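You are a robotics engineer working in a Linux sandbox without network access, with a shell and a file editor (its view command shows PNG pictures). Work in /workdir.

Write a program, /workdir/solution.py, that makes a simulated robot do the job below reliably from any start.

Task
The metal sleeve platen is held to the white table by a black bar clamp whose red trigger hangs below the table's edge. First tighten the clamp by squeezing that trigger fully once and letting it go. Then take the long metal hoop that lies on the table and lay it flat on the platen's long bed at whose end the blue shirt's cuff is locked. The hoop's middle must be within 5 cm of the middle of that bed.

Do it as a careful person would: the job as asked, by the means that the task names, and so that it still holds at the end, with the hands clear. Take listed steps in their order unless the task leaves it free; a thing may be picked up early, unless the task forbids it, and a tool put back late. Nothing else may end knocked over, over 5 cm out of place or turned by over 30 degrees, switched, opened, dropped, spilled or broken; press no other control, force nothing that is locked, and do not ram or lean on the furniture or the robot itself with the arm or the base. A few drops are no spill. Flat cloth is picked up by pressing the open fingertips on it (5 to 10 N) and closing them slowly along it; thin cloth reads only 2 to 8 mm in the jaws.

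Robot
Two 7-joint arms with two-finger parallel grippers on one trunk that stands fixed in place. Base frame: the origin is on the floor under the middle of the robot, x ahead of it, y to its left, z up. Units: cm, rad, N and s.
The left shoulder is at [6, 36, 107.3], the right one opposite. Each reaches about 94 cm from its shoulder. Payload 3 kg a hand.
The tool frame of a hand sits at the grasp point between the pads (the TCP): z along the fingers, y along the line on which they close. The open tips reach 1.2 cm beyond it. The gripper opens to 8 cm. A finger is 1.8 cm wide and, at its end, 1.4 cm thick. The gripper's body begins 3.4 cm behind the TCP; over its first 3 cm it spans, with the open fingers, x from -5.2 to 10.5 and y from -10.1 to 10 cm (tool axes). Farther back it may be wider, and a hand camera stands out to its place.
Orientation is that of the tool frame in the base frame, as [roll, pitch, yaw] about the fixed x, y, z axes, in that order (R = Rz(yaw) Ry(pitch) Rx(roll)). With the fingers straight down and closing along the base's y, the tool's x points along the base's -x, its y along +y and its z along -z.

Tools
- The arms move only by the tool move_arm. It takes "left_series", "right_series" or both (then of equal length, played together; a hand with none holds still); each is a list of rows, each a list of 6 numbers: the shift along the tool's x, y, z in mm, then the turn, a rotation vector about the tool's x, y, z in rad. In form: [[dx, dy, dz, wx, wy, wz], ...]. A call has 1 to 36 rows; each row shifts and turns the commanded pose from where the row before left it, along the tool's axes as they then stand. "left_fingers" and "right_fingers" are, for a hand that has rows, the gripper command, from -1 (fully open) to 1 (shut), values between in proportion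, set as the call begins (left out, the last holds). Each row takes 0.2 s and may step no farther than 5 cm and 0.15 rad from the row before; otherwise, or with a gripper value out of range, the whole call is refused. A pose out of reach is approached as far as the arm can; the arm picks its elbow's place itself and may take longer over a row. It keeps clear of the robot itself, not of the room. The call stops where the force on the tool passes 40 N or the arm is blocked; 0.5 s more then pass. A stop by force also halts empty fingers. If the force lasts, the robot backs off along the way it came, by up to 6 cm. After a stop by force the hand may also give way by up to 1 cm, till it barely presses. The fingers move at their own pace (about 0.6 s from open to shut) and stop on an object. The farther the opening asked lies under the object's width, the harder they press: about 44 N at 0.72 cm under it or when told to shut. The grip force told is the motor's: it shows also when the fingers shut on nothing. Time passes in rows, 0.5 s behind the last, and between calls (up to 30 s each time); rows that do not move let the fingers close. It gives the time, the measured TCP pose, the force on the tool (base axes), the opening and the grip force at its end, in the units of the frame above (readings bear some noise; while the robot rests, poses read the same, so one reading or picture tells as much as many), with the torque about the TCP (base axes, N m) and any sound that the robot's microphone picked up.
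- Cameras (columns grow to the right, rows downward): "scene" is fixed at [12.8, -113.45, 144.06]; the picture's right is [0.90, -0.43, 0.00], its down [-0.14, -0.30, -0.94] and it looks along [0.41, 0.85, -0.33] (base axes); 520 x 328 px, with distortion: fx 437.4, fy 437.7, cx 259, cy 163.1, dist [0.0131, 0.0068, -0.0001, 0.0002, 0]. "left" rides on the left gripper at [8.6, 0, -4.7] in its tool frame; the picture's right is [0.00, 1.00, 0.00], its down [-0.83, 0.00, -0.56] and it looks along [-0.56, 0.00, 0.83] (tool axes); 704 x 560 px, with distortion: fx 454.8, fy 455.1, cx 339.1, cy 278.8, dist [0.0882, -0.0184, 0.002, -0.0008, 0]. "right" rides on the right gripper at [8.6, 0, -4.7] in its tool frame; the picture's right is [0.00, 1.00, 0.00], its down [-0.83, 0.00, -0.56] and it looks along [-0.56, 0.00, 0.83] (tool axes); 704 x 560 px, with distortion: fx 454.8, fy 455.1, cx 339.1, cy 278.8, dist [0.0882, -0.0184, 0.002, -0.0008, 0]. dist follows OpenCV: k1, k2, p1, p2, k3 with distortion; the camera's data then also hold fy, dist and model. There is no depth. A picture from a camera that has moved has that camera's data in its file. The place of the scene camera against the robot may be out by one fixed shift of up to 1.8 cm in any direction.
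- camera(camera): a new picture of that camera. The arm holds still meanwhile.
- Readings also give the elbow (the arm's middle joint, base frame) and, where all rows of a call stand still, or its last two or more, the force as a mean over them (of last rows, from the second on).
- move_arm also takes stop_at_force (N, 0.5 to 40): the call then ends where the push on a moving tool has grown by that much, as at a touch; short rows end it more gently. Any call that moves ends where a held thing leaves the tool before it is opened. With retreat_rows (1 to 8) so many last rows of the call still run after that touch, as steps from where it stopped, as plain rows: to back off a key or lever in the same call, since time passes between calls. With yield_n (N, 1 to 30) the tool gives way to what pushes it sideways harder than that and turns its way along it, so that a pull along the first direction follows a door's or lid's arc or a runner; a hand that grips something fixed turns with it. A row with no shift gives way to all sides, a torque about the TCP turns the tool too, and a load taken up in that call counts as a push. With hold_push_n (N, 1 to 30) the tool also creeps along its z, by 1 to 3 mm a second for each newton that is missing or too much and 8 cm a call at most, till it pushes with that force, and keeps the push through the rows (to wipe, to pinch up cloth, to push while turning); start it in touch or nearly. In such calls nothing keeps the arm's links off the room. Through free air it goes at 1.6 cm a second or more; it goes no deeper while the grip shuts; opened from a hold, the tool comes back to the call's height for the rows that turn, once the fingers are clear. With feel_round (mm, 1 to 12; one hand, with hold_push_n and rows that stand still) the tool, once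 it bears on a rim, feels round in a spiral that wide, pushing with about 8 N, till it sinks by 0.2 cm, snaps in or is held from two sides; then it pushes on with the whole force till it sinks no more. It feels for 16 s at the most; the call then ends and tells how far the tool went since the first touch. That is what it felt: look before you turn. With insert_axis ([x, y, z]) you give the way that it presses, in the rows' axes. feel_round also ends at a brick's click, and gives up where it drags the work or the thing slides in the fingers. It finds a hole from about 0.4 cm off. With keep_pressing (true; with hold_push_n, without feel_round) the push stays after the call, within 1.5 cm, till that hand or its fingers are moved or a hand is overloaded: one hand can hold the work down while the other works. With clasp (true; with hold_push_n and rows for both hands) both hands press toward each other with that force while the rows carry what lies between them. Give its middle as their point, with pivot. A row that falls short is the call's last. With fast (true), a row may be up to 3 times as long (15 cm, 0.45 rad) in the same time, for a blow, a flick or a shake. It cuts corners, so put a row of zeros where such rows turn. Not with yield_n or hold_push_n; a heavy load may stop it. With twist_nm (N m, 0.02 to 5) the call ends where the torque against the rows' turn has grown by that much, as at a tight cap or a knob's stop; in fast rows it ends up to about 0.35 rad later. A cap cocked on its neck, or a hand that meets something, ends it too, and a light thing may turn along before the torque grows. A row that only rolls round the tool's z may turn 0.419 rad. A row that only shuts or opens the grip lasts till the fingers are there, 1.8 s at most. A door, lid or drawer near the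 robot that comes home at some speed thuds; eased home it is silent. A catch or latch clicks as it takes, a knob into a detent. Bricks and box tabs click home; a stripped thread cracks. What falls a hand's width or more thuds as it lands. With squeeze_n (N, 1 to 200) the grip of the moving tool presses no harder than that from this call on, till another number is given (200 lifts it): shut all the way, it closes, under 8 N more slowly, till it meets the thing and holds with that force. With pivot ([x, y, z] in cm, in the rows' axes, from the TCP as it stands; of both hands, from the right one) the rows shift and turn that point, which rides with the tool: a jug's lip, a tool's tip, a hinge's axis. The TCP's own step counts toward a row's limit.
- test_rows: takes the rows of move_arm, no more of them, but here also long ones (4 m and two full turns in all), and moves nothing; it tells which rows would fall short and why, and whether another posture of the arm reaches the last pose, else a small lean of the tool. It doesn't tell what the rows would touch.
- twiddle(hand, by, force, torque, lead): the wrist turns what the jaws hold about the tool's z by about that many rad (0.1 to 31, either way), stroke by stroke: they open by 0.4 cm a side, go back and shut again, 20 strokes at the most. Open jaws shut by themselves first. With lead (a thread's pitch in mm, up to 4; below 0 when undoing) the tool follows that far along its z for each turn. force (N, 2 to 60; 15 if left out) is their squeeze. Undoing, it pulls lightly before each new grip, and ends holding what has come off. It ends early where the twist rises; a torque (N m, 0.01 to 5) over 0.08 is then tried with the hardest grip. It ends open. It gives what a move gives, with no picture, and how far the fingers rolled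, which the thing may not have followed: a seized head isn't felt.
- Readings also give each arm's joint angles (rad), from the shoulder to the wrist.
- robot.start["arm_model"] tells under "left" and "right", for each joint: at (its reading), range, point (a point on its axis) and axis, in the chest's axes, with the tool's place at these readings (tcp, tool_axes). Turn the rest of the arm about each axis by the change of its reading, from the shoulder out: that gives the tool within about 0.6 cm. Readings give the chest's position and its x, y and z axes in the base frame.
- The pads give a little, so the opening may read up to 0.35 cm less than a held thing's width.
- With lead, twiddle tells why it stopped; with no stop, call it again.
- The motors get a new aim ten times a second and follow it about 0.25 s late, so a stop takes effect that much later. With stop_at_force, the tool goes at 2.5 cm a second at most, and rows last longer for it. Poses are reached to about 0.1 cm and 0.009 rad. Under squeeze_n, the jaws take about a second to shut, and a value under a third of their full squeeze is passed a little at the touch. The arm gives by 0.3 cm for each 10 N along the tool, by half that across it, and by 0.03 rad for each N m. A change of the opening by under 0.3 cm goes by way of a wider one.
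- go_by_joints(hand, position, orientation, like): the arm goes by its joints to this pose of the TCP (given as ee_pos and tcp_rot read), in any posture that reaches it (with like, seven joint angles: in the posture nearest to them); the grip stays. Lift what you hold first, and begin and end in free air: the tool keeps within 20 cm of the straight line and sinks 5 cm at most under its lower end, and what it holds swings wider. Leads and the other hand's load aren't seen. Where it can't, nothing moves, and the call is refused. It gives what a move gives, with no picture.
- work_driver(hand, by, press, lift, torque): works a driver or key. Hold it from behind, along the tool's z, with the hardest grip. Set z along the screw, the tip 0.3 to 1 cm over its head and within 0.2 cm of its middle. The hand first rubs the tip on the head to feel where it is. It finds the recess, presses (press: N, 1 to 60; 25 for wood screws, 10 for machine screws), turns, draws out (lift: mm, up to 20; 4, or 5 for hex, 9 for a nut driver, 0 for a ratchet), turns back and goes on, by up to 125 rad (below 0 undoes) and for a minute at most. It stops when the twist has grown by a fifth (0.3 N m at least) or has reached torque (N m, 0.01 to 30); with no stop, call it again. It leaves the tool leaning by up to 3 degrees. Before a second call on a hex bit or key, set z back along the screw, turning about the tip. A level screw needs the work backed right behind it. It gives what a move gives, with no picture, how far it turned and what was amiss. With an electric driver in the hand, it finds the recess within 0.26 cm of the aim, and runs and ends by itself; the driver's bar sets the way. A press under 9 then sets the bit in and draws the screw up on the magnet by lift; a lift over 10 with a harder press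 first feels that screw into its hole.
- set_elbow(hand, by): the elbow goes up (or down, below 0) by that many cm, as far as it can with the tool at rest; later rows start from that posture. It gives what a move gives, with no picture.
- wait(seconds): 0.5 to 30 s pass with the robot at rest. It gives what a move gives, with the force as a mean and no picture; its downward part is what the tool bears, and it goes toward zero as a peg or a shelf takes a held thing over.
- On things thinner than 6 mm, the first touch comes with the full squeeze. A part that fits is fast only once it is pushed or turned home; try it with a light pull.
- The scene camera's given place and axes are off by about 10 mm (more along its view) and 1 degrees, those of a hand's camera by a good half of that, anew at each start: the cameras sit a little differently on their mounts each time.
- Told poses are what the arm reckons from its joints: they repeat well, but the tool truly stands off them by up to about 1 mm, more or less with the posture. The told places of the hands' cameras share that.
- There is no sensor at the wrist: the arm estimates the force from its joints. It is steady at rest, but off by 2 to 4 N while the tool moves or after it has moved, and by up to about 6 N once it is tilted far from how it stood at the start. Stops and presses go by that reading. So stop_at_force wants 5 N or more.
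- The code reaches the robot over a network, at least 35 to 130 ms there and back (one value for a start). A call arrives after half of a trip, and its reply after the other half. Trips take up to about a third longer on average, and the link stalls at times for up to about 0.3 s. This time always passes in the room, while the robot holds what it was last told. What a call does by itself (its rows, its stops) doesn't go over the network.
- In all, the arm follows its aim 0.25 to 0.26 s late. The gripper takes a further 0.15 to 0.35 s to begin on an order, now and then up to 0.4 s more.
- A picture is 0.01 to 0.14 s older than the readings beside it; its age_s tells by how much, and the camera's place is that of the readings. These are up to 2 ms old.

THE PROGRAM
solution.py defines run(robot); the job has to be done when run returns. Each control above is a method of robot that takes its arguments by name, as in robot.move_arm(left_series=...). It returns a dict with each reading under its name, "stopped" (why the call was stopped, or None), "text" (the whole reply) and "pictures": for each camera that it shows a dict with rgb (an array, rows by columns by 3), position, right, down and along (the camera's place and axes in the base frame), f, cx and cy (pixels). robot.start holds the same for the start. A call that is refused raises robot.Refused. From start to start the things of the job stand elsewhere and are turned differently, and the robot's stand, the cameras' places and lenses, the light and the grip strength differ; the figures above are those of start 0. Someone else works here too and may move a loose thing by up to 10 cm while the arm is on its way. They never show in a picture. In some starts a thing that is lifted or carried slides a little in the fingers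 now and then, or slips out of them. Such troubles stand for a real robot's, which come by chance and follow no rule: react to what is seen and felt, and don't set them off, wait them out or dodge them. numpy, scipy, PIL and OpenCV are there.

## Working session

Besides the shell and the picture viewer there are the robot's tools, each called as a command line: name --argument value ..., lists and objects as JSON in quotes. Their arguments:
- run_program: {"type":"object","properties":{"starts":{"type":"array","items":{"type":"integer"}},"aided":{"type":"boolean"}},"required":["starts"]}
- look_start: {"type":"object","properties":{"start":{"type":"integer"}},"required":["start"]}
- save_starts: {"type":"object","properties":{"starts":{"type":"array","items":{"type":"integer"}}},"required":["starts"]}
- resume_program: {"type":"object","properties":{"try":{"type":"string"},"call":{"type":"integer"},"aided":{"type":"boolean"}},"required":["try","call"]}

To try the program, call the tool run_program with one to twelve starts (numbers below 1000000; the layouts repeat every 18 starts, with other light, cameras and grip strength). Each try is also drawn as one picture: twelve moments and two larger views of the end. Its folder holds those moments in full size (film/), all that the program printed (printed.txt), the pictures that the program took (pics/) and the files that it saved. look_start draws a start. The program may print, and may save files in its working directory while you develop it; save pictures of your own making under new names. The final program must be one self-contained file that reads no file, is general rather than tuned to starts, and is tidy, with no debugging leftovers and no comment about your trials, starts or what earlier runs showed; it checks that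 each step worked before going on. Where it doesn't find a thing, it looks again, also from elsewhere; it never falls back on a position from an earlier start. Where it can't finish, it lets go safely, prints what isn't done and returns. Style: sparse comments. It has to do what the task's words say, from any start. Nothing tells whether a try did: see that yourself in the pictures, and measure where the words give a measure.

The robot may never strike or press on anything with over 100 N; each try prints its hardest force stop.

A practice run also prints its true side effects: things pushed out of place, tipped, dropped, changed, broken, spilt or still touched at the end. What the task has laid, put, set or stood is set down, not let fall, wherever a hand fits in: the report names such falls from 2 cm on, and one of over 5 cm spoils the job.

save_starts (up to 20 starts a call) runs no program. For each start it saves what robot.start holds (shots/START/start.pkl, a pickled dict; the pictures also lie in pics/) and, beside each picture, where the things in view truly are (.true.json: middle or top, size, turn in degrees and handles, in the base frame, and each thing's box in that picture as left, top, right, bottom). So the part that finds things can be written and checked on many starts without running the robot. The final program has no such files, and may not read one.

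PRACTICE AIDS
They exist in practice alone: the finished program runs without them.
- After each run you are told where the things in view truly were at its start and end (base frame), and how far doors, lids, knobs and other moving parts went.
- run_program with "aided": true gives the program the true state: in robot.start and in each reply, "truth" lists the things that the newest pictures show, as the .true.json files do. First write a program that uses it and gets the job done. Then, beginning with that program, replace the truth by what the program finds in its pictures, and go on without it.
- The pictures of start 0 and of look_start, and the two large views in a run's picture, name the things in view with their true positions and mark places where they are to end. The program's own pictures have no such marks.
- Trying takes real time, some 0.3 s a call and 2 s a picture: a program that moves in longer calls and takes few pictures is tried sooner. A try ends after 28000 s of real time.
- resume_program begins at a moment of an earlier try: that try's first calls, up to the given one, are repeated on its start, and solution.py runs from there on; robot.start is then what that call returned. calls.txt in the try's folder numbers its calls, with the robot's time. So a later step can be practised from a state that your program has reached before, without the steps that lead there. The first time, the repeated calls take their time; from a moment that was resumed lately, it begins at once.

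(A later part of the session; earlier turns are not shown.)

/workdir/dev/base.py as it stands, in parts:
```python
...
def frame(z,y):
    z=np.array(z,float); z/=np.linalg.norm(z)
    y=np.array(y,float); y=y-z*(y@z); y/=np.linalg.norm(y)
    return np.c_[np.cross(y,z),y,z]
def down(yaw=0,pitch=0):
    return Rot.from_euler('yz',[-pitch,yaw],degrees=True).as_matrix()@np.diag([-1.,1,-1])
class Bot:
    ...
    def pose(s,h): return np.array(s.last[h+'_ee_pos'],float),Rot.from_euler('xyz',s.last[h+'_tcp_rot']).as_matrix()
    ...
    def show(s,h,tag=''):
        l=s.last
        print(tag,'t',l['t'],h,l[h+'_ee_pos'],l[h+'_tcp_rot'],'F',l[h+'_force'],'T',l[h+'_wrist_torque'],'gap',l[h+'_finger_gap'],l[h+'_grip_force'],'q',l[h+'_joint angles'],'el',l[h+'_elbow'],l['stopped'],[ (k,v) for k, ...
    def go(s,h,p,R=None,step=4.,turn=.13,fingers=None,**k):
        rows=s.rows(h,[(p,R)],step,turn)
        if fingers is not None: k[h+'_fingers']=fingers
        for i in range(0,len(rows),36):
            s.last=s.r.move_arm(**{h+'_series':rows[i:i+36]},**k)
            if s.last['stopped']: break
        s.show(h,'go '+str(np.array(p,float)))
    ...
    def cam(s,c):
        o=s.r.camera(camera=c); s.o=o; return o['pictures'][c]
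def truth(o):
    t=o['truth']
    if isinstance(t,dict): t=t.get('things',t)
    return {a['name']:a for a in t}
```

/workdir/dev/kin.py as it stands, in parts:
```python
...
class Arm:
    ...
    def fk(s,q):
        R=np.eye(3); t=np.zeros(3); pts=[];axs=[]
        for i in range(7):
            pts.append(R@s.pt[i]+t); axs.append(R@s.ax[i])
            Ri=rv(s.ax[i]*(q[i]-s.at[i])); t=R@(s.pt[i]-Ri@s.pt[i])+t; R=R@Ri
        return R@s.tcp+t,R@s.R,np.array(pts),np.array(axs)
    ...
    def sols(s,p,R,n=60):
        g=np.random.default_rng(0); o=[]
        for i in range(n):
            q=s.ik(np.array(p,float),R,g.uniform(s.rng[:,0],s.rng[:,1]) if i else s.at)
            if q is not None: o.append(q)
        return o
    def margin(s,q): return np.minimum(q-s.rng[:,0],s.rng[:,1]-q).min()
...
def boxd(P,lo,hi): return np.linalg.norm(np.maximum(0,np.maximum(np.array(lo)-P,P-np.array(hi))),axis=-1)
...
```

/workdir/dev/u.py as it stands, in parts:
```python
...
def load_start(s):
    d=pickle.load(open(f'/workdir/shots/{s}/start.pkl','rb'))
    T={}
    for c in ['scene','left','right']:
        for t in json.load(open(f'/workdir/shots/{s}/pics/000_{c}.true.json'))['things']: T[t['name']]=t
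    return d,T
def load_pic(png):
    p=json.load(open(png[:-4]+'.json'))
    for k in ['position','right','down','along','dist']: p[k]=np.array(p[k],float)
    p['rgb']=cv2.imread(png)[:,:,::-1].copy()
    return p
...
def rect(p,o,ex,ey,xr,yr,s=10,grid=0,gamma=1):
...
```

```bash
cd /workdir/runs/002_start1; ls . pics; head -c 3000 printed.txt; head -5 calls.txt | cut -c1-200
```

```text
.:
calls.txt
film
film.png
pics
printed.txt
solution.py

pics:
000_left.json
000_left.png
000_right.json
000_right.png
000_scene.json
000_scene.png
002_left.json
002_left.png
004_right.json
004_right.png
007_right.json
007_right.png
009_right.json
009_right.png
011_right.json
011_right.png
014_right.json
014_right.png
016_right.json
016_right.png
020_right.json
020_right.png
022_right.json
022_right.png
025_right.json
025_right.png
027_right.json
027_right.png
029_right.json
029_right.png
033_left.json
033_left.png
go [ 38.4  39.6 122. ] t 1.8 left [38.34, 39.61, 122.01] [-3.14, 0.002, 3.14] F [1.0, -1.0, -1.2] T [0.1, 0.19, 0.3] gap 8.0 0.1 q [0.023, -0.738, -0.093, 2.353, -0.059, 1.524, -0.044] el [-9.2, 37.11, 136.2] None []
t: 1.8
left_ee_pos: [38.34, 39.61, 122.01]
left_tcp_rot: [-3.14, 0.002, 3.14]
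left_force: [1.0, -1.0, -1.2]
left_wrist_torque: [0.1, 0.19, 0.3]
left_finger_gap: 8.0
left_grip_force: 0.1
left_joint angles: [0.023, -0.738, -0.093, 2.353, -0.059, 1.524, -0.044]
left_elbow: [-9.2, 37.11, 136.2]
right_ee_pos: [53.54, -24.67, 118.31]
right_tcp_rot: [-3.142, 0.0, 3.141]
right_force: [0.4, -1.1, -0.7]
right_wrist_torque: [0.0, 0.2, -0.08]
right_finger_gap: 8.0
right_grip_force: 0.0
right_joint angles: [0.108, -0.232, 0.113, 2.037, 0.026, 1.335, 0.213]
right_elbow: [6.61, -35.01, 139.92]
left joints allow a turn about the tool's z of: [4.712, -3.491]
chest position: [0.01, -0.02, 107.31]
chest axes: [[1.0, 0.0, -0.0001], [0.0, 1.0, 0.0002], [0.0001, -0.0002, 1.0]]
dict_keys(['stopped', 'text', 'taken', 'truth', 'pictures']) taken
go [ 62.  -38.7 138. ] t 4.1 right [61.96, -38.66, 137.9] [-3.142, 0.0, 3.141] F [1.0, -1.1, -0.6] T [-0.04, 0.15, 0.03] gap 8.0 0.1 q [-0.023, 0.215, -0.033, 0.967, 0.009, 1.96, -0.051] el [20.81, -36.6, 136.41] None []
go [ 72.  -38.7 130. ] t 5.6 right [65.26, -38.6, 135.31] [-3.142, -0.084, -3.14] F [1.4, -1.0, -1.4] T [-0.06, 0.07, -0.21] gap 8.0 0.0 q [-0.031, 0.569, -0.031, 0.45, 0.014, 2.208, -0.051] el [29.9, -37.02, 129.5] None []
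go [ 64.  -38.7 108. ] t 8.1 right [63.85, -38.75, 107.98] [-3.14, -0.265, 3.14] F [-0.1, -1.1, -0.4] T [-0.23, -0.04, -0.12] gap 8.0 0.0 q [-0.042, 0.258, -0.002, 1.665, -0.012, 1.485, -0.04] el [21.99, -36.71, 135.8] None []
go [ 78.  -38.7 105. ] t 9.7 right [78.04, -38.8, 105.07] [3.136, -0.002, 3.14] F [0.2, -1.8, -1.1] T [-0.11, 0.09, -0.15] gap 8.0 0.2 q [-0.042, 0.581, 0.003, 1.29, 0.003, 1.274, -0.04] el [30.18, -37.01, 129.19] None []
go [ 90.  -38.7 103. ] t 11.4 right [90.0, -38.56, 102.91] [-3.134, 0.351, 3.141] F [2.2, -1.2, -0.4] T [-0.14, 0.1, 0.16] gap 8.0 0.0 q [-0.033, 0.866, 0.003, 0.972, 0.002, 0.953, -0.031] el [35.39, -36.88, 121.52] None []
go [ 72.  -48.7 100. ] t 14.4 right [72.06, -48.83, 99.95] [-3.14, 0.182, -1.735] F [0.5, -0.6, -1.3] T [0.12, 0.04, -0.13] gap 8.0 0.0 q [-0.501, 0.468, 0.318, 1.635, 0.047, 1.066, -1.646] el [25.9, -44.0, 131.98] None []
go [ 72.  -48.7 115. ] t 15.9 right [72.0, -48.63, 115.08] [3.14, 0.171, -1.751] F [0.9, -1.1, -1.8] T [0.06, 0.07, -0.06] gap 8.0 0.2 q [-0.485, 0.393, 0.319, 1.356, 0.051, 1.415, -1.588] el [24.3, -42.7, 133.5] None []
go [ 72.  -10.8 112. ] t 18.5 right [72.05, -10.82, 111.87] [3.138, 0.169, -1.75] F [1.4, -0.8, -1.5] T [-0.14, 0.08, -0.04] gap 8.0 0.0 q [-0.017, 0.476, 0.456, 1.361, -0.063, 1.258, -0.99] el [27.09, -32.7, 131.99] None []
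go [ 55.  -10.8 106. ] t 20.5 right [55.01, -10.92, 106.03] [-3.135, 0.351, -1.742] F [1.7, 0.2, 0.8] T [-0.15, 0.19, -0.18] gap 8.0 0.0 q [-0.14, -0.073, 0.541, 21 1.8 s move_arm
2 1.9 s camera
3 4.1 s move_arm
4 4.2 s camera
5 5.6 s move_arm
```

```bash
cd /workdir; cat > dev/sheet.py <<'E'
import sys,glob,cv2,numpy as np,os
# sheet.py cols width files...
c=int(sys.argv[1]); w=int(sys.argv[2]); fs=sys.argv[3:]
ims=[]
for f in fs:
    im=cv2.imread(f); im=cv2.resize(im,(w,int(im.shape[0]*w/im.shape[1])),interpolation=cv2.INTER_AREA if w<im.shape[1] else cv2.INTER_CUBIC)
    p=os.path.abspath(f).split('/')
    cv2.putText(im,p[3][-8:]+' '+p[-1][:-4] if len(p)>4 else f,(3,14),0,.45,(0,255,255),1); ims.append(im)
h=max(i.shape[0] for i in ims)
ims=[np.pad(i,((0,h-i.shape[0]),(0,0),(0,0))) for i in ims]
while len(ims)%c: ims.append(ims[0]*0)
cv2.imwrite('/workdir/dev/o.png',np.vstack([np.hstack(ims[i:i+c]) for i in range(0,len(ims),c)]))
E
cd runs/002_start1/pics; python /workdir/dev/sheet.py 3 520 002_left.png 004_right.png 009_right.png 011_right.png 014_right.png 016_right.png 020_right.png 022_right.png 025_right.png
```

```text
(no output)
```

View /workdir/dev/o.png

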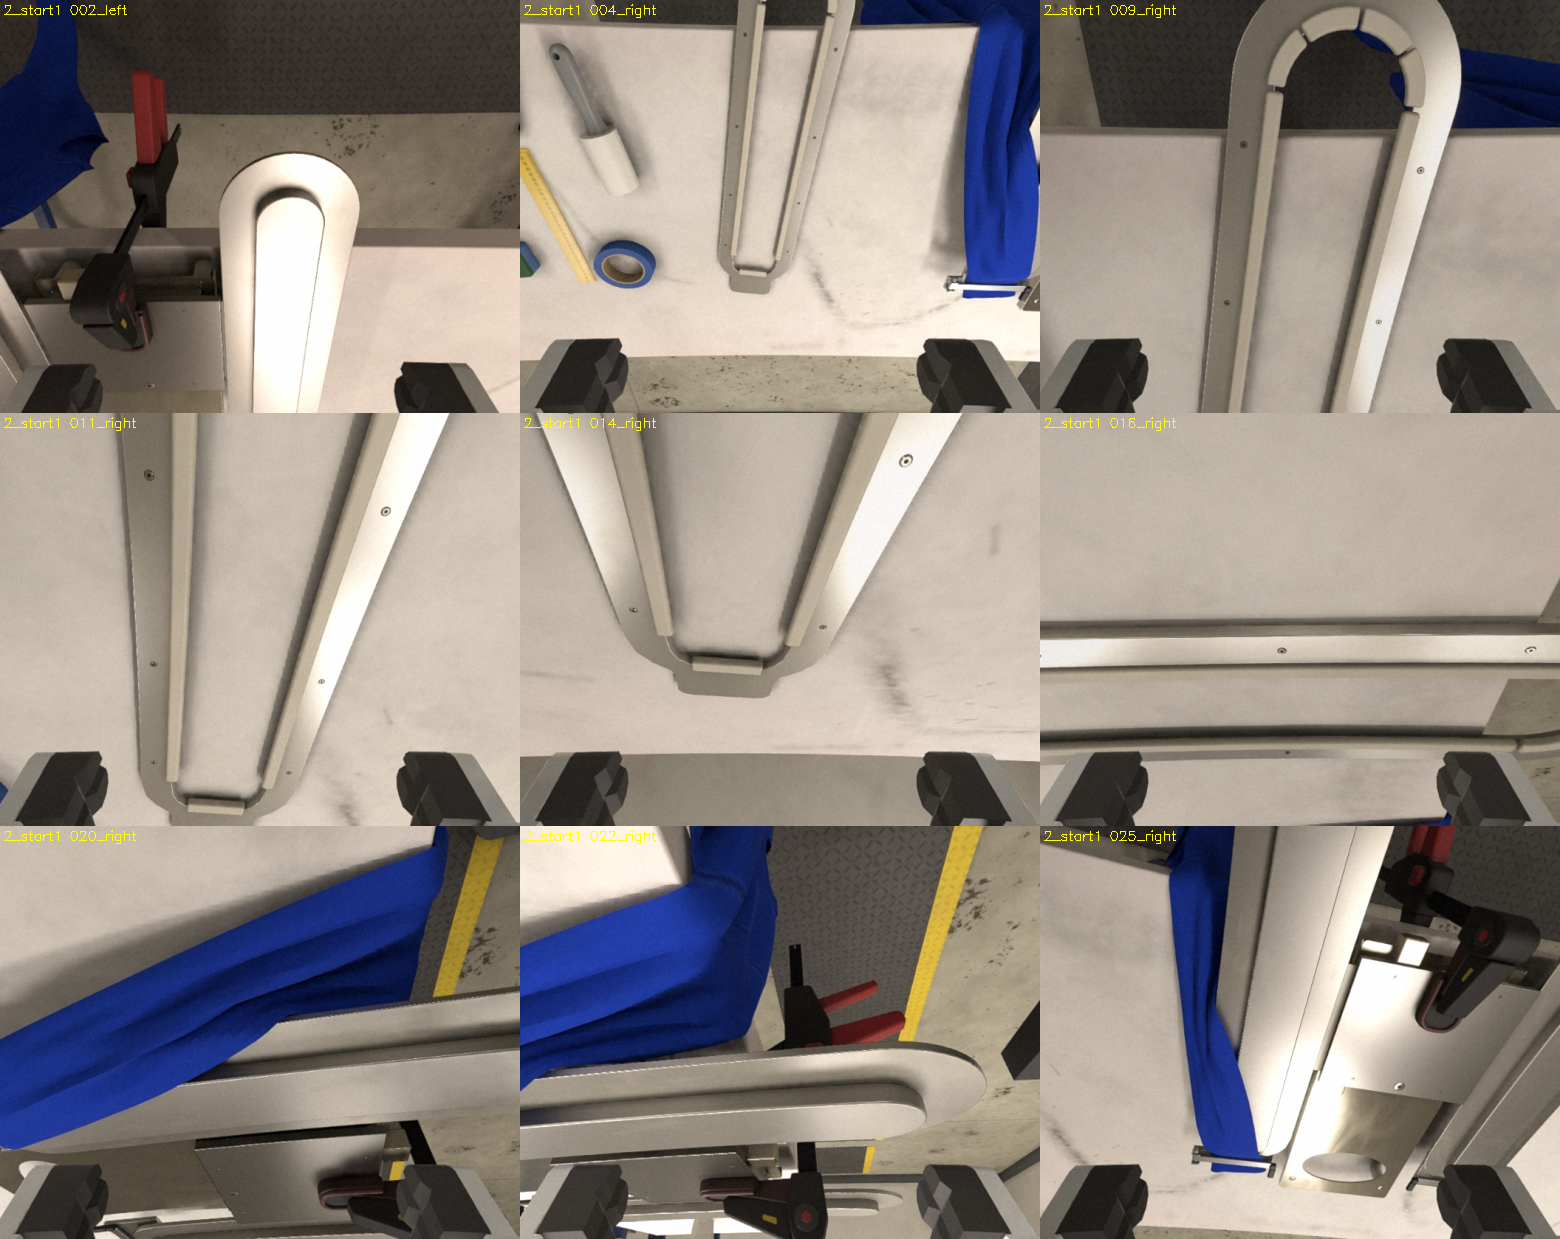

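```bash
cd /workdir/dev; cat > a.py <<'E'
from u import *
ims=[]
def hf(T):
    h=T['sleeve hoop']; a=np.radians(h['yaw']); return [h['centre'][0],h['centre'][1],90.9],[np.cos(a),np.sin(a),0],[-np.sin(a),np.cos(a),0]
d,T=load_start(1)
ims.append(rect(d['pictures']['right'],*hf(T),(-35,35),(-10,10),20,2))
ims.append(rect(load_pic('../runs/002_start1/pics/016_right.png'),*hf(T),(-35,35),(-10,10),20,2))
d,T=load_start(14)
ims.append(rect(d['pictures']['right'],*hf(T),(-35,35),(-10,10),20,2))
cv2.imwrite('/workdir/dev/o.png',np.vstack(ims))
ims=[]
for s in [12,9]:
    d,T=load_start(s)
    o=np.array(T['first sleeve bed']['top'])+[0,40,0]
    ims.append(rect(d['pictures']['left'],o,[1,0,0],[0,1,0],(-35,40),(-10,10),18,2))
d,T=load_start(1)
o=np.array(T['first sleeve bed']['top'])
ims.append(rect(load_pic('../runs/002_start1/pics/025_right.png'),o,[1,0,0],[0,1,0],(-35,40),(-12,12),18,2))
cv2.imwrite('/workdir/dev/o2.png',np.vstack(ims))
E
python a.py
```

```text
(no output)
```

View /workdir/dev/o.png

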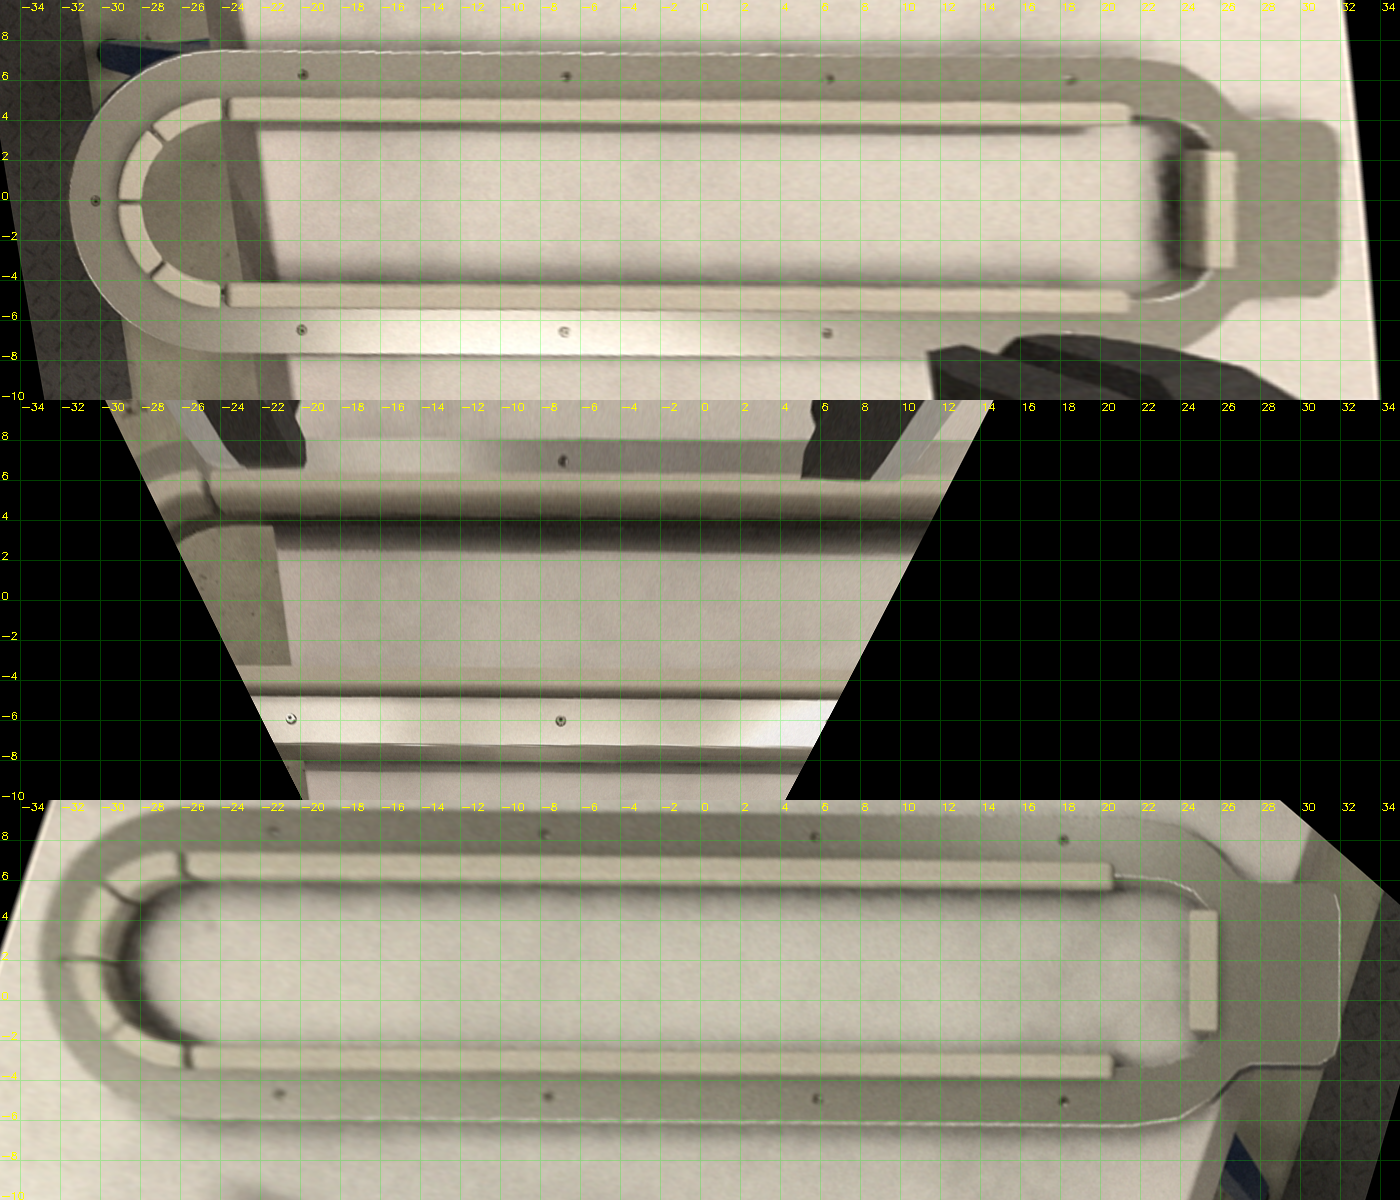

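View /workdir/dev/o2.png

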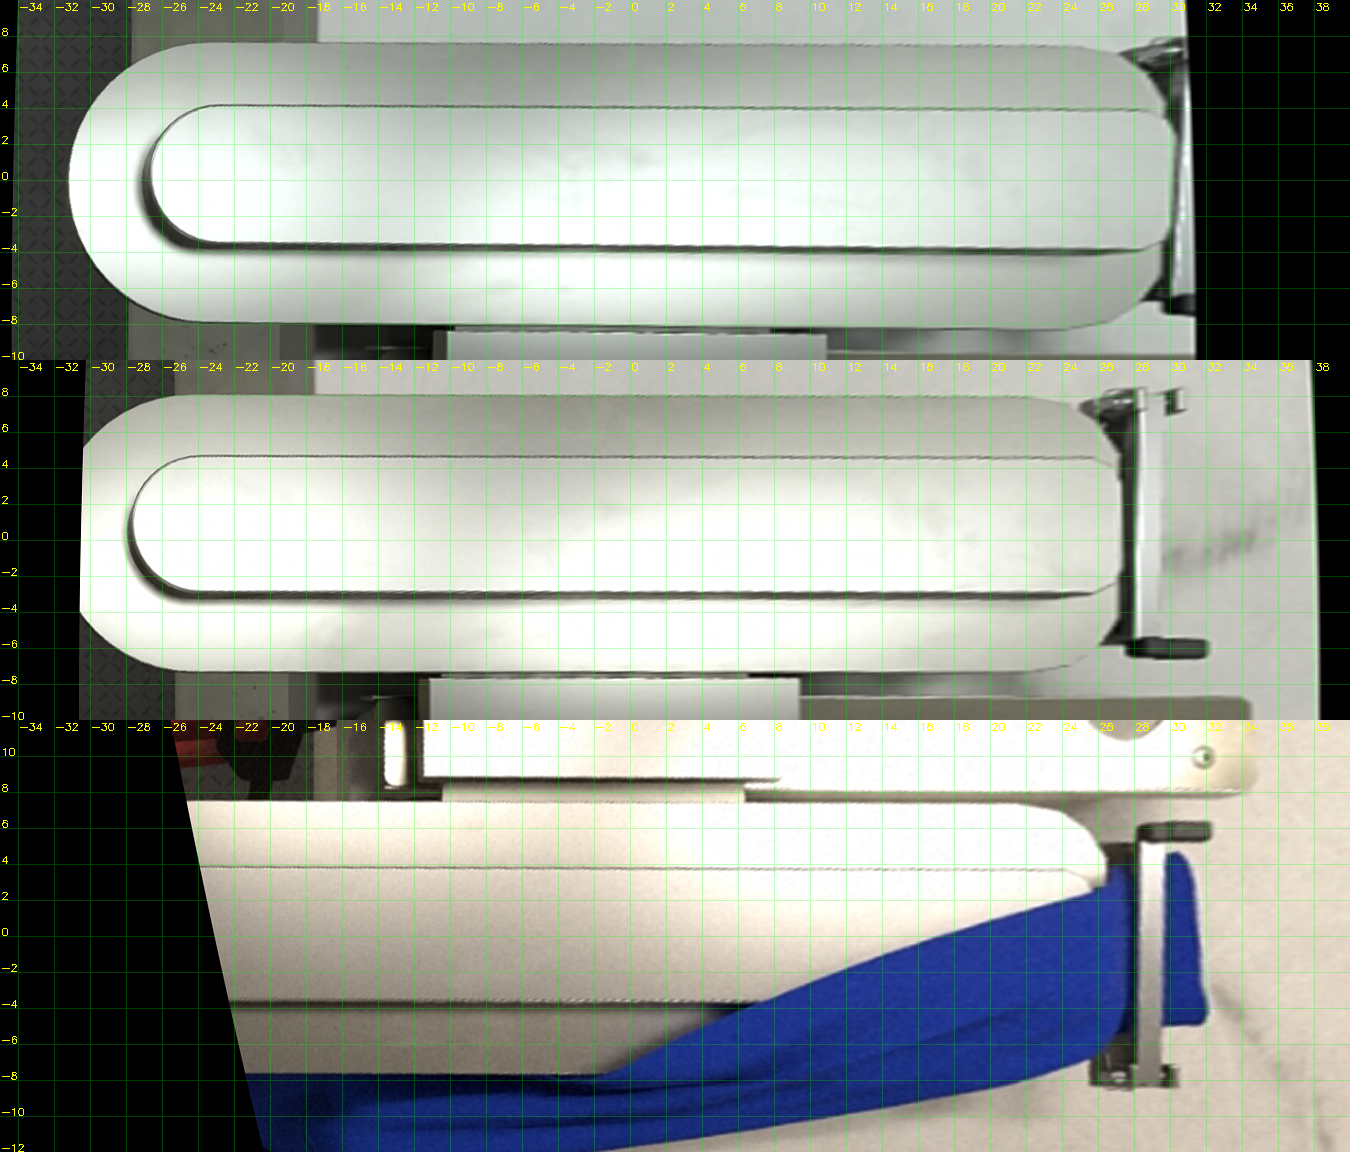

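```bash
cd /workdir; cat > dev/e2.py <<'E'
def side(yaw,roll=0,slope=19.5):
    s=np.radians(slope); n=np.array([-np.sin(s),0,np.cos(s)]); u=np.array([np.cos(s),0,np.sin(s)])
    z=u*np.cos(np.radians(yaw))+np.array([0,1,0])*np.sin(np.radians(yaw))
    return Rot.from_rotvec(u*np.radians(-roll)).as_matrix()@frame(z,n)
def run(robot):
    b=Bot(robot); T=truth(robot.start)
    piv=np.array(T['clamp trigger']['pivot'])
    b.go('left',[piv[0]-15,piv[1]+15,122],down()); b.cam('left')
    b.go('left',[piv[0]-20,piv[1]+38,112],down())
    b.go('left',[piv[0]-22,piv[1]+38,100],side(-75))
    b.go('left',[piv[0]-22,piv[1]+38,76],side(-75)); b.cam('left')
    b.go('left',piv+[-12,22,1],side(-65)); b.cam('left')
    b.go('left',piv+[-11,12,1],side(-60)); b.cam('left'); b.cam('scene')
    b.go('left',piv+[-9,7,1],side(-75)); b.cam('left')
    b.go('left',piv+[-9,7,1],side(-90)); b.cam('left')
    b.go('left',piv+[-9,7,-2],side(-75,20)); b.cam('left')
    b.go('left',piv+[-14,10,2],side(-45,-10)); b.cam('left')
E
cat dev/base.py dev/e2.py > solution.py
```

```text
(no output)
```

run_program --starts '[1]' --aided true

```text
start 1: the program ran to its end; ended at 20 s after 19 calls; force stops 0; side effects: none; picture: runs/003_start1/film.png
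truly, at the start (base frame, cm): clamp trigger middle [48.7, 24.6, 69.1], turned to -0.0 degrees (shut 0.0, open 24.0); sleeve hoop middle [81.2, -38.7, 90.6], turned -8.0 degrees; first sleeve bed top [74.3, 4.2, 96.8], turned 0.0 degrees; bar clamp middle [62.2, 24.6, 79.1], turned 0.0 degrees; sleeve platen middle [77.3, 24.1, 94.1], turned 0.0 degrees; clamp release button middle [54.3, 22.4, 80.6], slid to -0.0 (shut 0.0, open 0.6); clamp jaw middle [55.9, 24.6, 77.4], slid to 0.05 (shut 0.0, open -10.5)
truly, at the end (base frame, cm): clamp trigger middle [48.7, 24.6, 69.1], turned to -0.0 degrees (shut 0.0, open 24.0); sleeve hoop middle [81.2, -38.7, 90.6], turned -8.0 degrees; first sleeve bed top [74.4, 4.1, 96.8], turned 0.0 degrees; clamp jaw middle [55.9, 24.6, 77.4], slid to 0.05 (shut 0.0, open -10.5); clamp release button middle [54.3, 22.3, 80.6], slid to -0.0 (shut 0.0, open 0.6); bar clamp middle [62.2, 24.6, 79.1], turned 0.0 degrees; sleeve platen middle [77.4, 24.0, 94.1], turned 0.0 degrees
truly, parts that move: clamp trigger turns from 0 (shut) to 24 (open) degrees: -0 at the start, -0 to -0 on the way, -0 at the end; clamp release button slides from 0 (shut) to 6 (open) mm: -0 at the start, -0 to -0 on the way, -0 at the end; clamp jaw slides from 0 (shut) to -105 (open) mm: 0.5 at the start, 0.5 to 0.5 on the way, 0.5 at the end
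go [ 38.4  39.6 122. ] t 2.0 left [38.38, 39.59, 122.03] [-3.14, 0.0, -3.142] F [0.4, -1.2, -1.3] T [0.14, 0.11, 0.27] gap 8.0 0.1 q [0.023, -0.735, -0.091, 2.349, -0.061, 1.525, -0.042] el [-9.1, 37.11, 136.2] None []
go [ 33.4  62.6 112. ] t 4.1 left [33.33, 62.65, 112.02] [-3.138, 0.0, 3.14] F [0.1, -0.3, -0.3] T [-0.01, -0.07, 0.34] gap 8.0 0.0 q [-0.147, -0.642, -0.529, 2.466, -0.319, 1.265, -0.487] el [-7.71, 38.2, 136.89] None []
go [ 31.4  62.6 100. ] t 9.6 left [31.51, 62.63, 100.04] [1.485, -0.325, 0.281] F [0.6, 0.3, -1.2] T [-0.1, 0.08, 0.12] gap 8.0 0.1 q [-0.335, 0.695, -0.969, 2.039, 0.878, 2.487, 1.309] el [26.29, 50.29, 128.59] None []
go [31.4 62.6 76. ] t 11.6 left [31.4, 62.61, 76.04] [1.475, -0.331, 0.278] F [1.1, 0.0, -0.6] T [-0.21, 0.0, -0.13] gap 8.0 0.0 q [-0.559, 1.23, -0.66, 1.754, 1.023, 2.304, 1.1] el [30.41, 57.2, 111.71] None []
go [41.4 46.6 71.8] t 13.5 left [41.33, 46.55, 71.73] [1.429, -0.307, 0.454] F [2.0, 0.9, -0.5] T [-0.31, 0.02, -0.15] gap 8.0 0.0 q [-0.337, 1.161, -0.447, 2.051, 1.419, 2.107, 1.171] el [35.02, 49.9, 113.09] None []
go [42.4 36.6 71.8] t 14.8 left [42.44, 36.58, 71.76] [1.394, -0.293, 0.549] F [-0.5, 0.8, -2.5] T [-0.36, 0.07, -0.05] gap 8.0 0.0 q [-0.241, 1.101, -0.312, 2.241, 1.606, 2.03, 1.107] el [36.21, 46.01, 114.6] None []
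go [44.4 31.6 71.8] t 16.1 left [42.9, 35.69, 71.8] [1.409, -0.307, 0.501] F [0.8, 0.1, -2.9] T [-0.35, -0.07, 0.04] gap 8.0 0.0 q [-0.216, 1.089, -0.309, 2.232, 1.593, 2.005, 1.112] el [36.41, 45.2, 114.99] stopped in row 2 (left hand): the arm was blocked; the commanded pose is now the measured one [('heard', 'click')]
go [44.4 31.6 71.8] t 17.2 left [42.76, 35.82, 71.65] [1.421, -0.302, 0.484] F [0.3, 0.1, -1.9] T [-0.28, -0.04, 0.17] gap 8.0 0.1 q [-0.213, 1.089, -0.314, 2.227, 1.583, 1.998, 1.121] el [36.41, 45.2, 114.99] stopped in row 2 (left hand): the arm was blocked (forearm on something outside); the commanded pose is now the measured one []
go [44.4 31.6 68.8] t 18.2 left [42.77, 35.87, 71.68] [1.416, -0.302, 0.48] F [0.3, 0.2, -1.2] T [-0.17, -0.06, 0.03] gap 8.0 0.0 q [-0.215, 1.091, -0.314, 2.222, 1.578, 2.002, 1.121] el [36.4, 45.2, 114.9] stopped in row 2 (left hand): the arm was blocked; the commanded pose is now the measured one []
go [39.4 34.6 72.8] t 19.6 left [39.44, 34.56, 72.78] [1.447, -0.36, 0.84] F [1.8, -0.3, -2.5] T [-0.14, -0.14, -0.09] gap 8.0 0.1 q [-0.295, 1.033, -0.243, 2.503, 1.819, 2.002, 0.899] el [35.3, 47.01, 116.6] None []
```

```bash
cd /workdir/dev; ls ../runs/003_start1/pics/*.png ../runs/003_start1/film; cat > a.py <<'E'
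from u import *
ims=[]
fs=sorted(glob.glob('../runs/003_start1/pics/*_left.png'))
for f in [fs[3],fs[4],fs[-1]]:
    p=load_pic(f)
    ims.append(np.vstack([cv2.resize(p['rgb'][:,:,::-1],(500,400)),rect(p,[53.4,24.6+1,70.8],[1,0,0],[0,0,1],(-15,5),(-7,13),25,1,.7)]))
cv2.imwrite('/workdir/dev/o.png',np.hstack(ims))
E
python a.py
```

```text
../runs/003_start1/pics/000_left.png
../runs/003_start1/pics/000_right.png
../runs/003_start1/pics/000_scene.png
../runs/003_start1/pics/002_left.png
../runs/003_start1/pics/007_left.png
../runs/003_start1/pics/009_left.png
../runs/003_start1/pics/012_left.png
../runs/003_start1/pics/013_scene.png
../runs/003_start1/pics/015_left.png
../runs/003_start1/pics/017_left.png
../runs/003_start1/pics/019_left.png
../runs/003_start1/pics/021_left.png

../runs/003_start1/film:
00_0s.png
01_0s.png
02_10s.png
03_10s.png
04_10s.png
05_15s.png
06_15s.png
07_15s.png
08_15s.png
09_15s.png
10_20s.png
11_20s.png
```

View /workdir/dev/o.png

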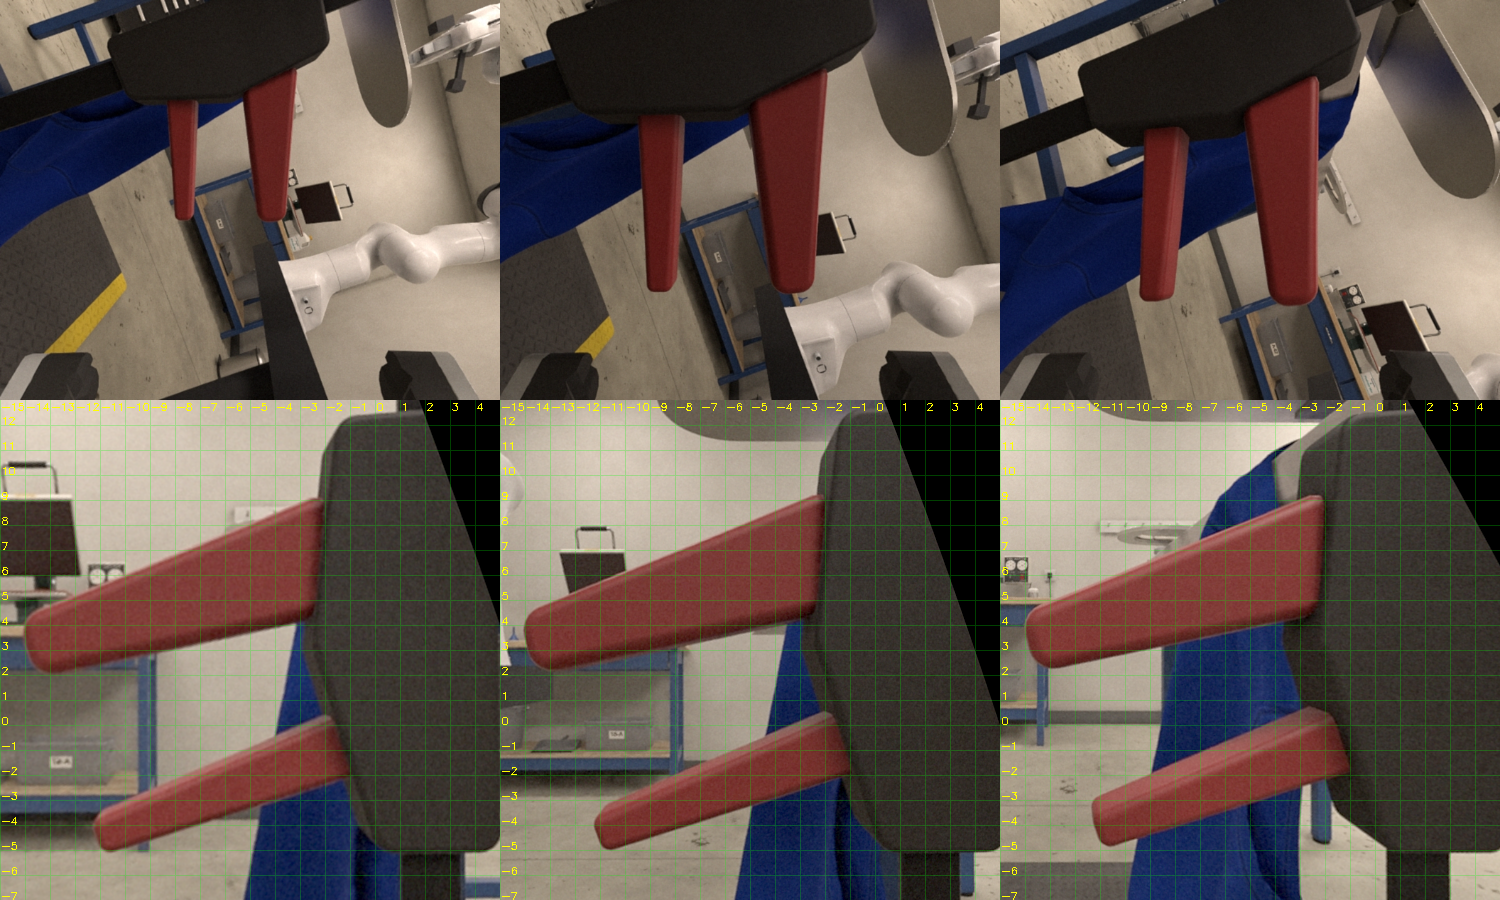

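View /workdir/runs/003_start1/film.png

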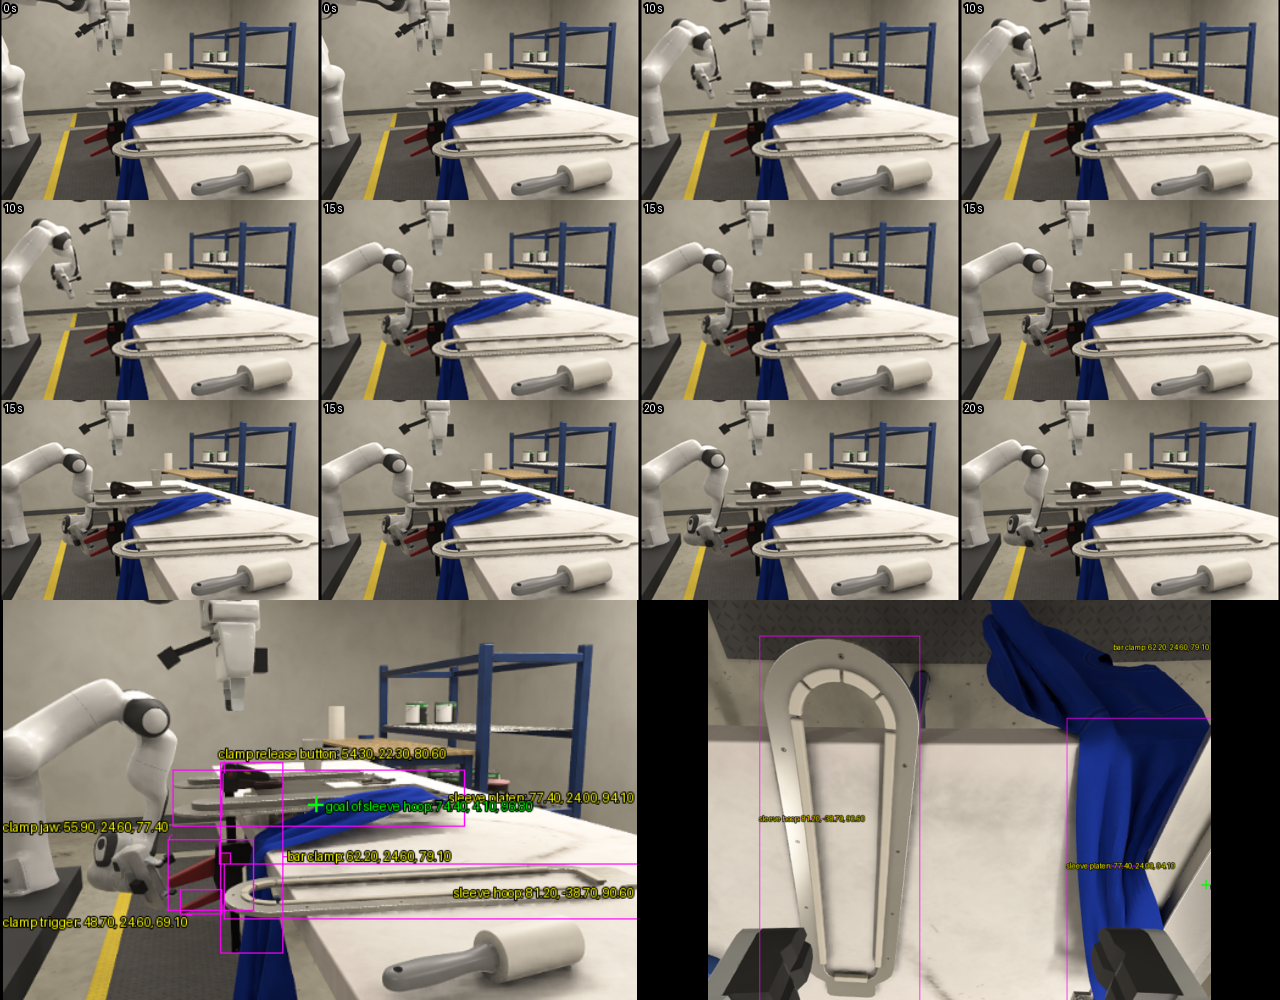

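```bash
cd /workdir/dev; cat >> kin.py <<'E'
def side(yaw,slope=19.5,roll=0):
    s=np.radians(slope); n=np.array([-np.sin(s),0,np.cos(s)]); u=np.array([np.cos(s),0,np.sin(s)])
    z=u*np.cos(np.radians(yaw))+np.array([0,1,0])*np.sin(np.radians(yaw))
    return Rot.from_rotvec(u*np.radians(-roll)).as_matrix()@frame(z,y=n)
def chain(a,q):
    P,R,pts,ax=a.fk(q)
    f=pts[4]+ax[4]*((pts[3]-pts[4])@ax[4])
    f2=pts[4]+(f-pts[4])*.75
    k=[pts[0],pts[2],pts[3],f2,pts[4],pts[6]-10.7*R[:,2],pts[6]]
    return np.vstack([np.linspace(k[i],k[i+1],12) for i in range(len(k)-1)])
def clear(a,q,piv):
    C0=chain(a,q); C=C0-[piv[0],piv[1],0]
    o=[]
    for y in (19.6,-20.4):
        d=np.hypot(np.minimum(C[:,0]+3.1,0),C[:,1]-y)-8
        o.append(np.hypot(np.maximum(d,0),C[:,2]-96).min())
    return min(o),boxd(C0[30:],[-20,-52,68],[17,52,74]).min()
E
cat > a.py <<'E'
from kin import *
np.set_printoptions(precision=2,suppress=True,linewidth=200)
a=Arm('left')
print('contact',clear(a,np.array([-0.216, 1.089, -0.309, 2.232, 1.593, 2.005, 1.112]),(53.4,24.6)))
for piv in [(48.4,24.6,70.8),(58.4,19.6,70.8),(53.4,29.6,70.8)]:
    for yaw in [-90,-75,-60]:
        R=side(yaw,10); p=np.array(piv)+[-9,0,0]
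        S=[q for q in a.sols(p,R,150) if q[1]>0 and q[4]>0 and q[0]<0]
        for q1 in (-.8,-1.1,-1.4):
            q=min(S,key=lambda q:abs(q[0]-q1))
            print(piv,yaw,q,round(a.margin(q),2),np.array(clear(a,q,piv)),'elb',a.fk(q)[2][3].round(),'wr',a.fk(q)[2][4].round())
E
python a.py
```

```text
contact (np.float64(5.2404690805750365), np.float64(17.060377149646257))
(48.4, 24.6, 70.8) -90 [-0.76  1.04  0.39  2.3   1.04  1.2   1.43] 0.65 [ 2.3  22.28] elb [ 31.  55. 117.] wr [39. 45. 80.]
(48.4, 24.6, 70.8) -90 [-1.09  1.19  0.6   2.33  0.76  0.97  1.6 ] 0.48 [ 7.41 21.3 ] elb [ 25.  62. 113.] wr [38. 45. 79.]
(48.4, 24.6, 70.8) -90 [-1.53  1.53  0.74  2.38  0.08  0.76  2.08] 0.0 [16.34 15.42] elb [ 13.  68. 102.] wr [34. 45. 78.]
(48.4, 24.6, 70.8) -75 [-0.83  1.08  0.38  2.37  1.26  1.21  1.26] 0.65 [ 5.02 17.12] elb [ 29.  57. 116.] wr [35. 45. 79.]
(48.4, 24.6, 70.8) -75 [-1.11  1.2   0.56  2.39  1.06  0.98  1.35] 0.53 [ 9.43 17.12] elb [ 24.  63. 112.] wr [34. 45. 79.]
(48.4, 24.6, 70.8) -75 [-1.36  1.36  0.67  2.43  0.8   0.77  1.51] 0.37 [13.59 16.54] elb [ 18.  66. 108.] wr [33. 45. 79.]
(48.4, 24.6, 70.8) -60 [-0.74  1.09  0.28  2.43  1.54  1.39  1.07] 0.6 [ 5.52 12.21] elb [ 31.  56. 115.] wr [31. 45. 77.]
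(48.4, 24.6, 70.8) -60 [-1.1   1.22  0.5   2.44  1.35  1.08  1.11] 0.5 [11.45 12.21] elb [ 24.  63. 111.] wr [31. 44. 77.]
(48.4, 24.6, 70.8) -60 [-1.43  1.42  0.64  2.47  1.08  0.76  1.23] 0.31 [16.53 12.21] elb [ 15.  67. 105.] wr [30. 44. 78.]
(58.4, 19.6, 70.8) -90 [-0.81  1.22  0.63  2.08  0.96  1.03  1.66] 0.42 [ 7.69 30.5 ] elb [ 32.  56. 112.] wr [47. 40. 79.]
(58.4, 19.6, 70.8) -90 [-1.    1.36  0.76  2.11  0.73  0.88  1.78] 0.29 [11.17 28.77] elb [ 28.  60. 108.] wr [46. 40. 79.]
(58.4, 19.6, 70.8) -90 [-1.24  1.61  0.87  2.15  0.28  0.73  2.08] 0.0 [16.46 23.3 ] elb [ 22.  64. 101.] wr [44. 40. 78.]
(58.4, 19.6, 70.8) -75 [-0.86  1.24  0.63  2.17  1.26  1.    1.42] 0.49 [ 9.93 26.99] elb [ 31.  57. 111.] wr [44. 40. 79.]
(58.4, 19.6, 70.8) -75 [-1.06  1.4   0.76  2.19  1.04  0.8   1.51] 0.33 [13.37 25.99] elb [ 27.  61. 107.] wr [43. 40. 79.]
(58.4, 19.6, 70.8) -75 [-1.39  1.73  0.87  2.26  0.42  0.51  1.89] 0.0 [19.16 18.38] elb [18. 65. 97.] wr [40. 39. 78.]
(58.4, 19.6, 70.8) -60 [-0.73  1.17  0.5   2.24  1.65  1.21  1.18] 0.55 [ 9.77 22.21] elb [ 32.  54. 113.] wr [41. 39. 78.]
(58.4, 19.6, 70.8) -60 [-1.16  1.49  0.77  2.25  1.32  0.76  1.22] 0.24 [16.52 22.21] elb [ 24.  63. 104.] wr [40. 39. 78.]
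(58.4, 19.6, 70.8) -60 [-1.4   1.73  0.86  2.29  0.99  0.48  1.37] 0.0 [19.44 17.89] elb [17. 65. 97.] wr [39. 38. 78.]
(53.4, 29.6, 70.8) -90 [-0.73  1.04  0.32  2.14  0.99  1.34  1.53] 0.54 [ 2.72 26.7 ] elb [ 31.  55. 117.] wr [43. 50. 80.]
(53.4, 29.6, 70.8) -90 [-1.13  1.22  0.62  2.18  0.65  1.07  1.75] 0.33 [ 9.07 24.66] elb [ 24.  63. 112.] wr [41. 50. 79.]
(53.4, 29.6, 70.8) -90 [-1.46  1.48  0.78  2.21  0.18  0.92  2.08] 0.0 [15.72 19.99] elb [ 15.  67. 104.] wr [39. 50. 78.]
(53.4, 29.6, 70.8) -75 [-0.78  1.04  0.31  2.23  1.23  1.33  1.39] 0.68 [ 5.6  22.12] elb [ 30.  56. 116.] wr [39. 50. 79.]
(53.4, 29.6, 70.8) -75 [-1.09  1.17  0.54  2.26  1.01  1.09  1.49] 0.56 [ 9.93 21.63] elb [ 25.  62. 113.] wr [38. 50. 79.]
(53.4, 29.6, 70.8) -75 [-1.37  1.35  0.7   2.29  0.71  0.87  1.67] 0.38 [14.73 19.56] elb [ 18.  66. 108.] wr [37. 49. 78.]
(53.4, 29.6, 70.8) -60 [-0.81  1.07  0.29  2.32  1.46  1.38  1.23] 0.66 [ 7.82 17.21] elb [ 30.  57. 116.] wr [35. 49. 78.]
(53.4, 29.6, 70.8) -60 [-1.13  1.19  0.52  2.33  1.27  1.1   1.28] 0.54 [12.47 17.2 ] elb [ 23.  63. 112.] wr [35. 49. 78.]
(53.4, 29.6, 70.8) -60 [-1.46  1.41  0.69  2.36  0.97  0.79  1.43] 0.32 [17.59 16.41] elb [ 15.  67. 106.] wr [34. 48. 78.]
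```

```bash
cd /workdir; cat >> dev/base.py <<'E'
def side(yaw,slope=19.5,roll=0):
    s=np.radians(slope); n=np.array([-np.sin(s),0,np.cos(s)]); u=np.array([np.cos(s),0,np.sin(s)])
    z=u*np.cos(np.radians(yaw))+np.array([0,1,0])*np.sin(np.radians(yaw))
    return Rot.from_rotvec(u*np.radians(-roll)).as_matrix()@frame(z,n)
E
cat > dev/e2.py <<'E'
def run(robot):
    b=Bot(robot); T=truth(robot.start)
    piv=np.array(T['clamp trigger']['pivot'])
    b.go('left',[piv[0]-20,piv[1]+38,112],down())
    b.go('left',[piv[0]-22,piv[1]+38,100],side(-65))
    b.go('left',[piv[0]-22,piv[1]+38,78],side(-65))
    b.last=robot.set_elbow(hand='left',by=104-b.last['left_elbow'][2]); b.show('left','elbow')
    b.go('left',piv+[-15,24,1],side(-60))
    b.go('left',piv+[-12,12,1],side(-60)); b.cam('left'); b.cam('scene')
    if b.last['left_joint angles'][0]>-1: return
    R=side(-60,12,23)
    b.go('left',piv+[-10,5,-5.6]+4*R[:,1],R)
    if b.last['left_joint angles'][0]>-.9: return
    b.go('left',piv+[-7.8,.4,-5.6]+4*R[:,1],R,step=1); b.cam('left')
    for i in range(20):
        b.last=robot.move_arm(left_series=[list(R.T@[0,0,3.])+[0,0,0]]+[[0]*6]*2)
        T=truth(b.last); c=b.pose('left')[0]-4*R[:,1]-piv
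        print(c,b.last['left_force'],T['clamp trigger']['now'],T['clamp jaw']['now'],T['bar clamp']['centre'],b.last.get('heard'),b.last['stopped'])
        if np.linalg.norm(b.last['left_force'])>30: break
    b.cam('left'); b.show('left')
    b.go('left',piv+[-7.8,.4,-5.6]+4*R[:,1],R,step=.5); b.cam('left')
    b.go('left',piv+[-12,8,-5.6]+4*R[:,1],R)
E
cat dev/base.py dev/e2.py > solution.py
```

```text
(no output)
```

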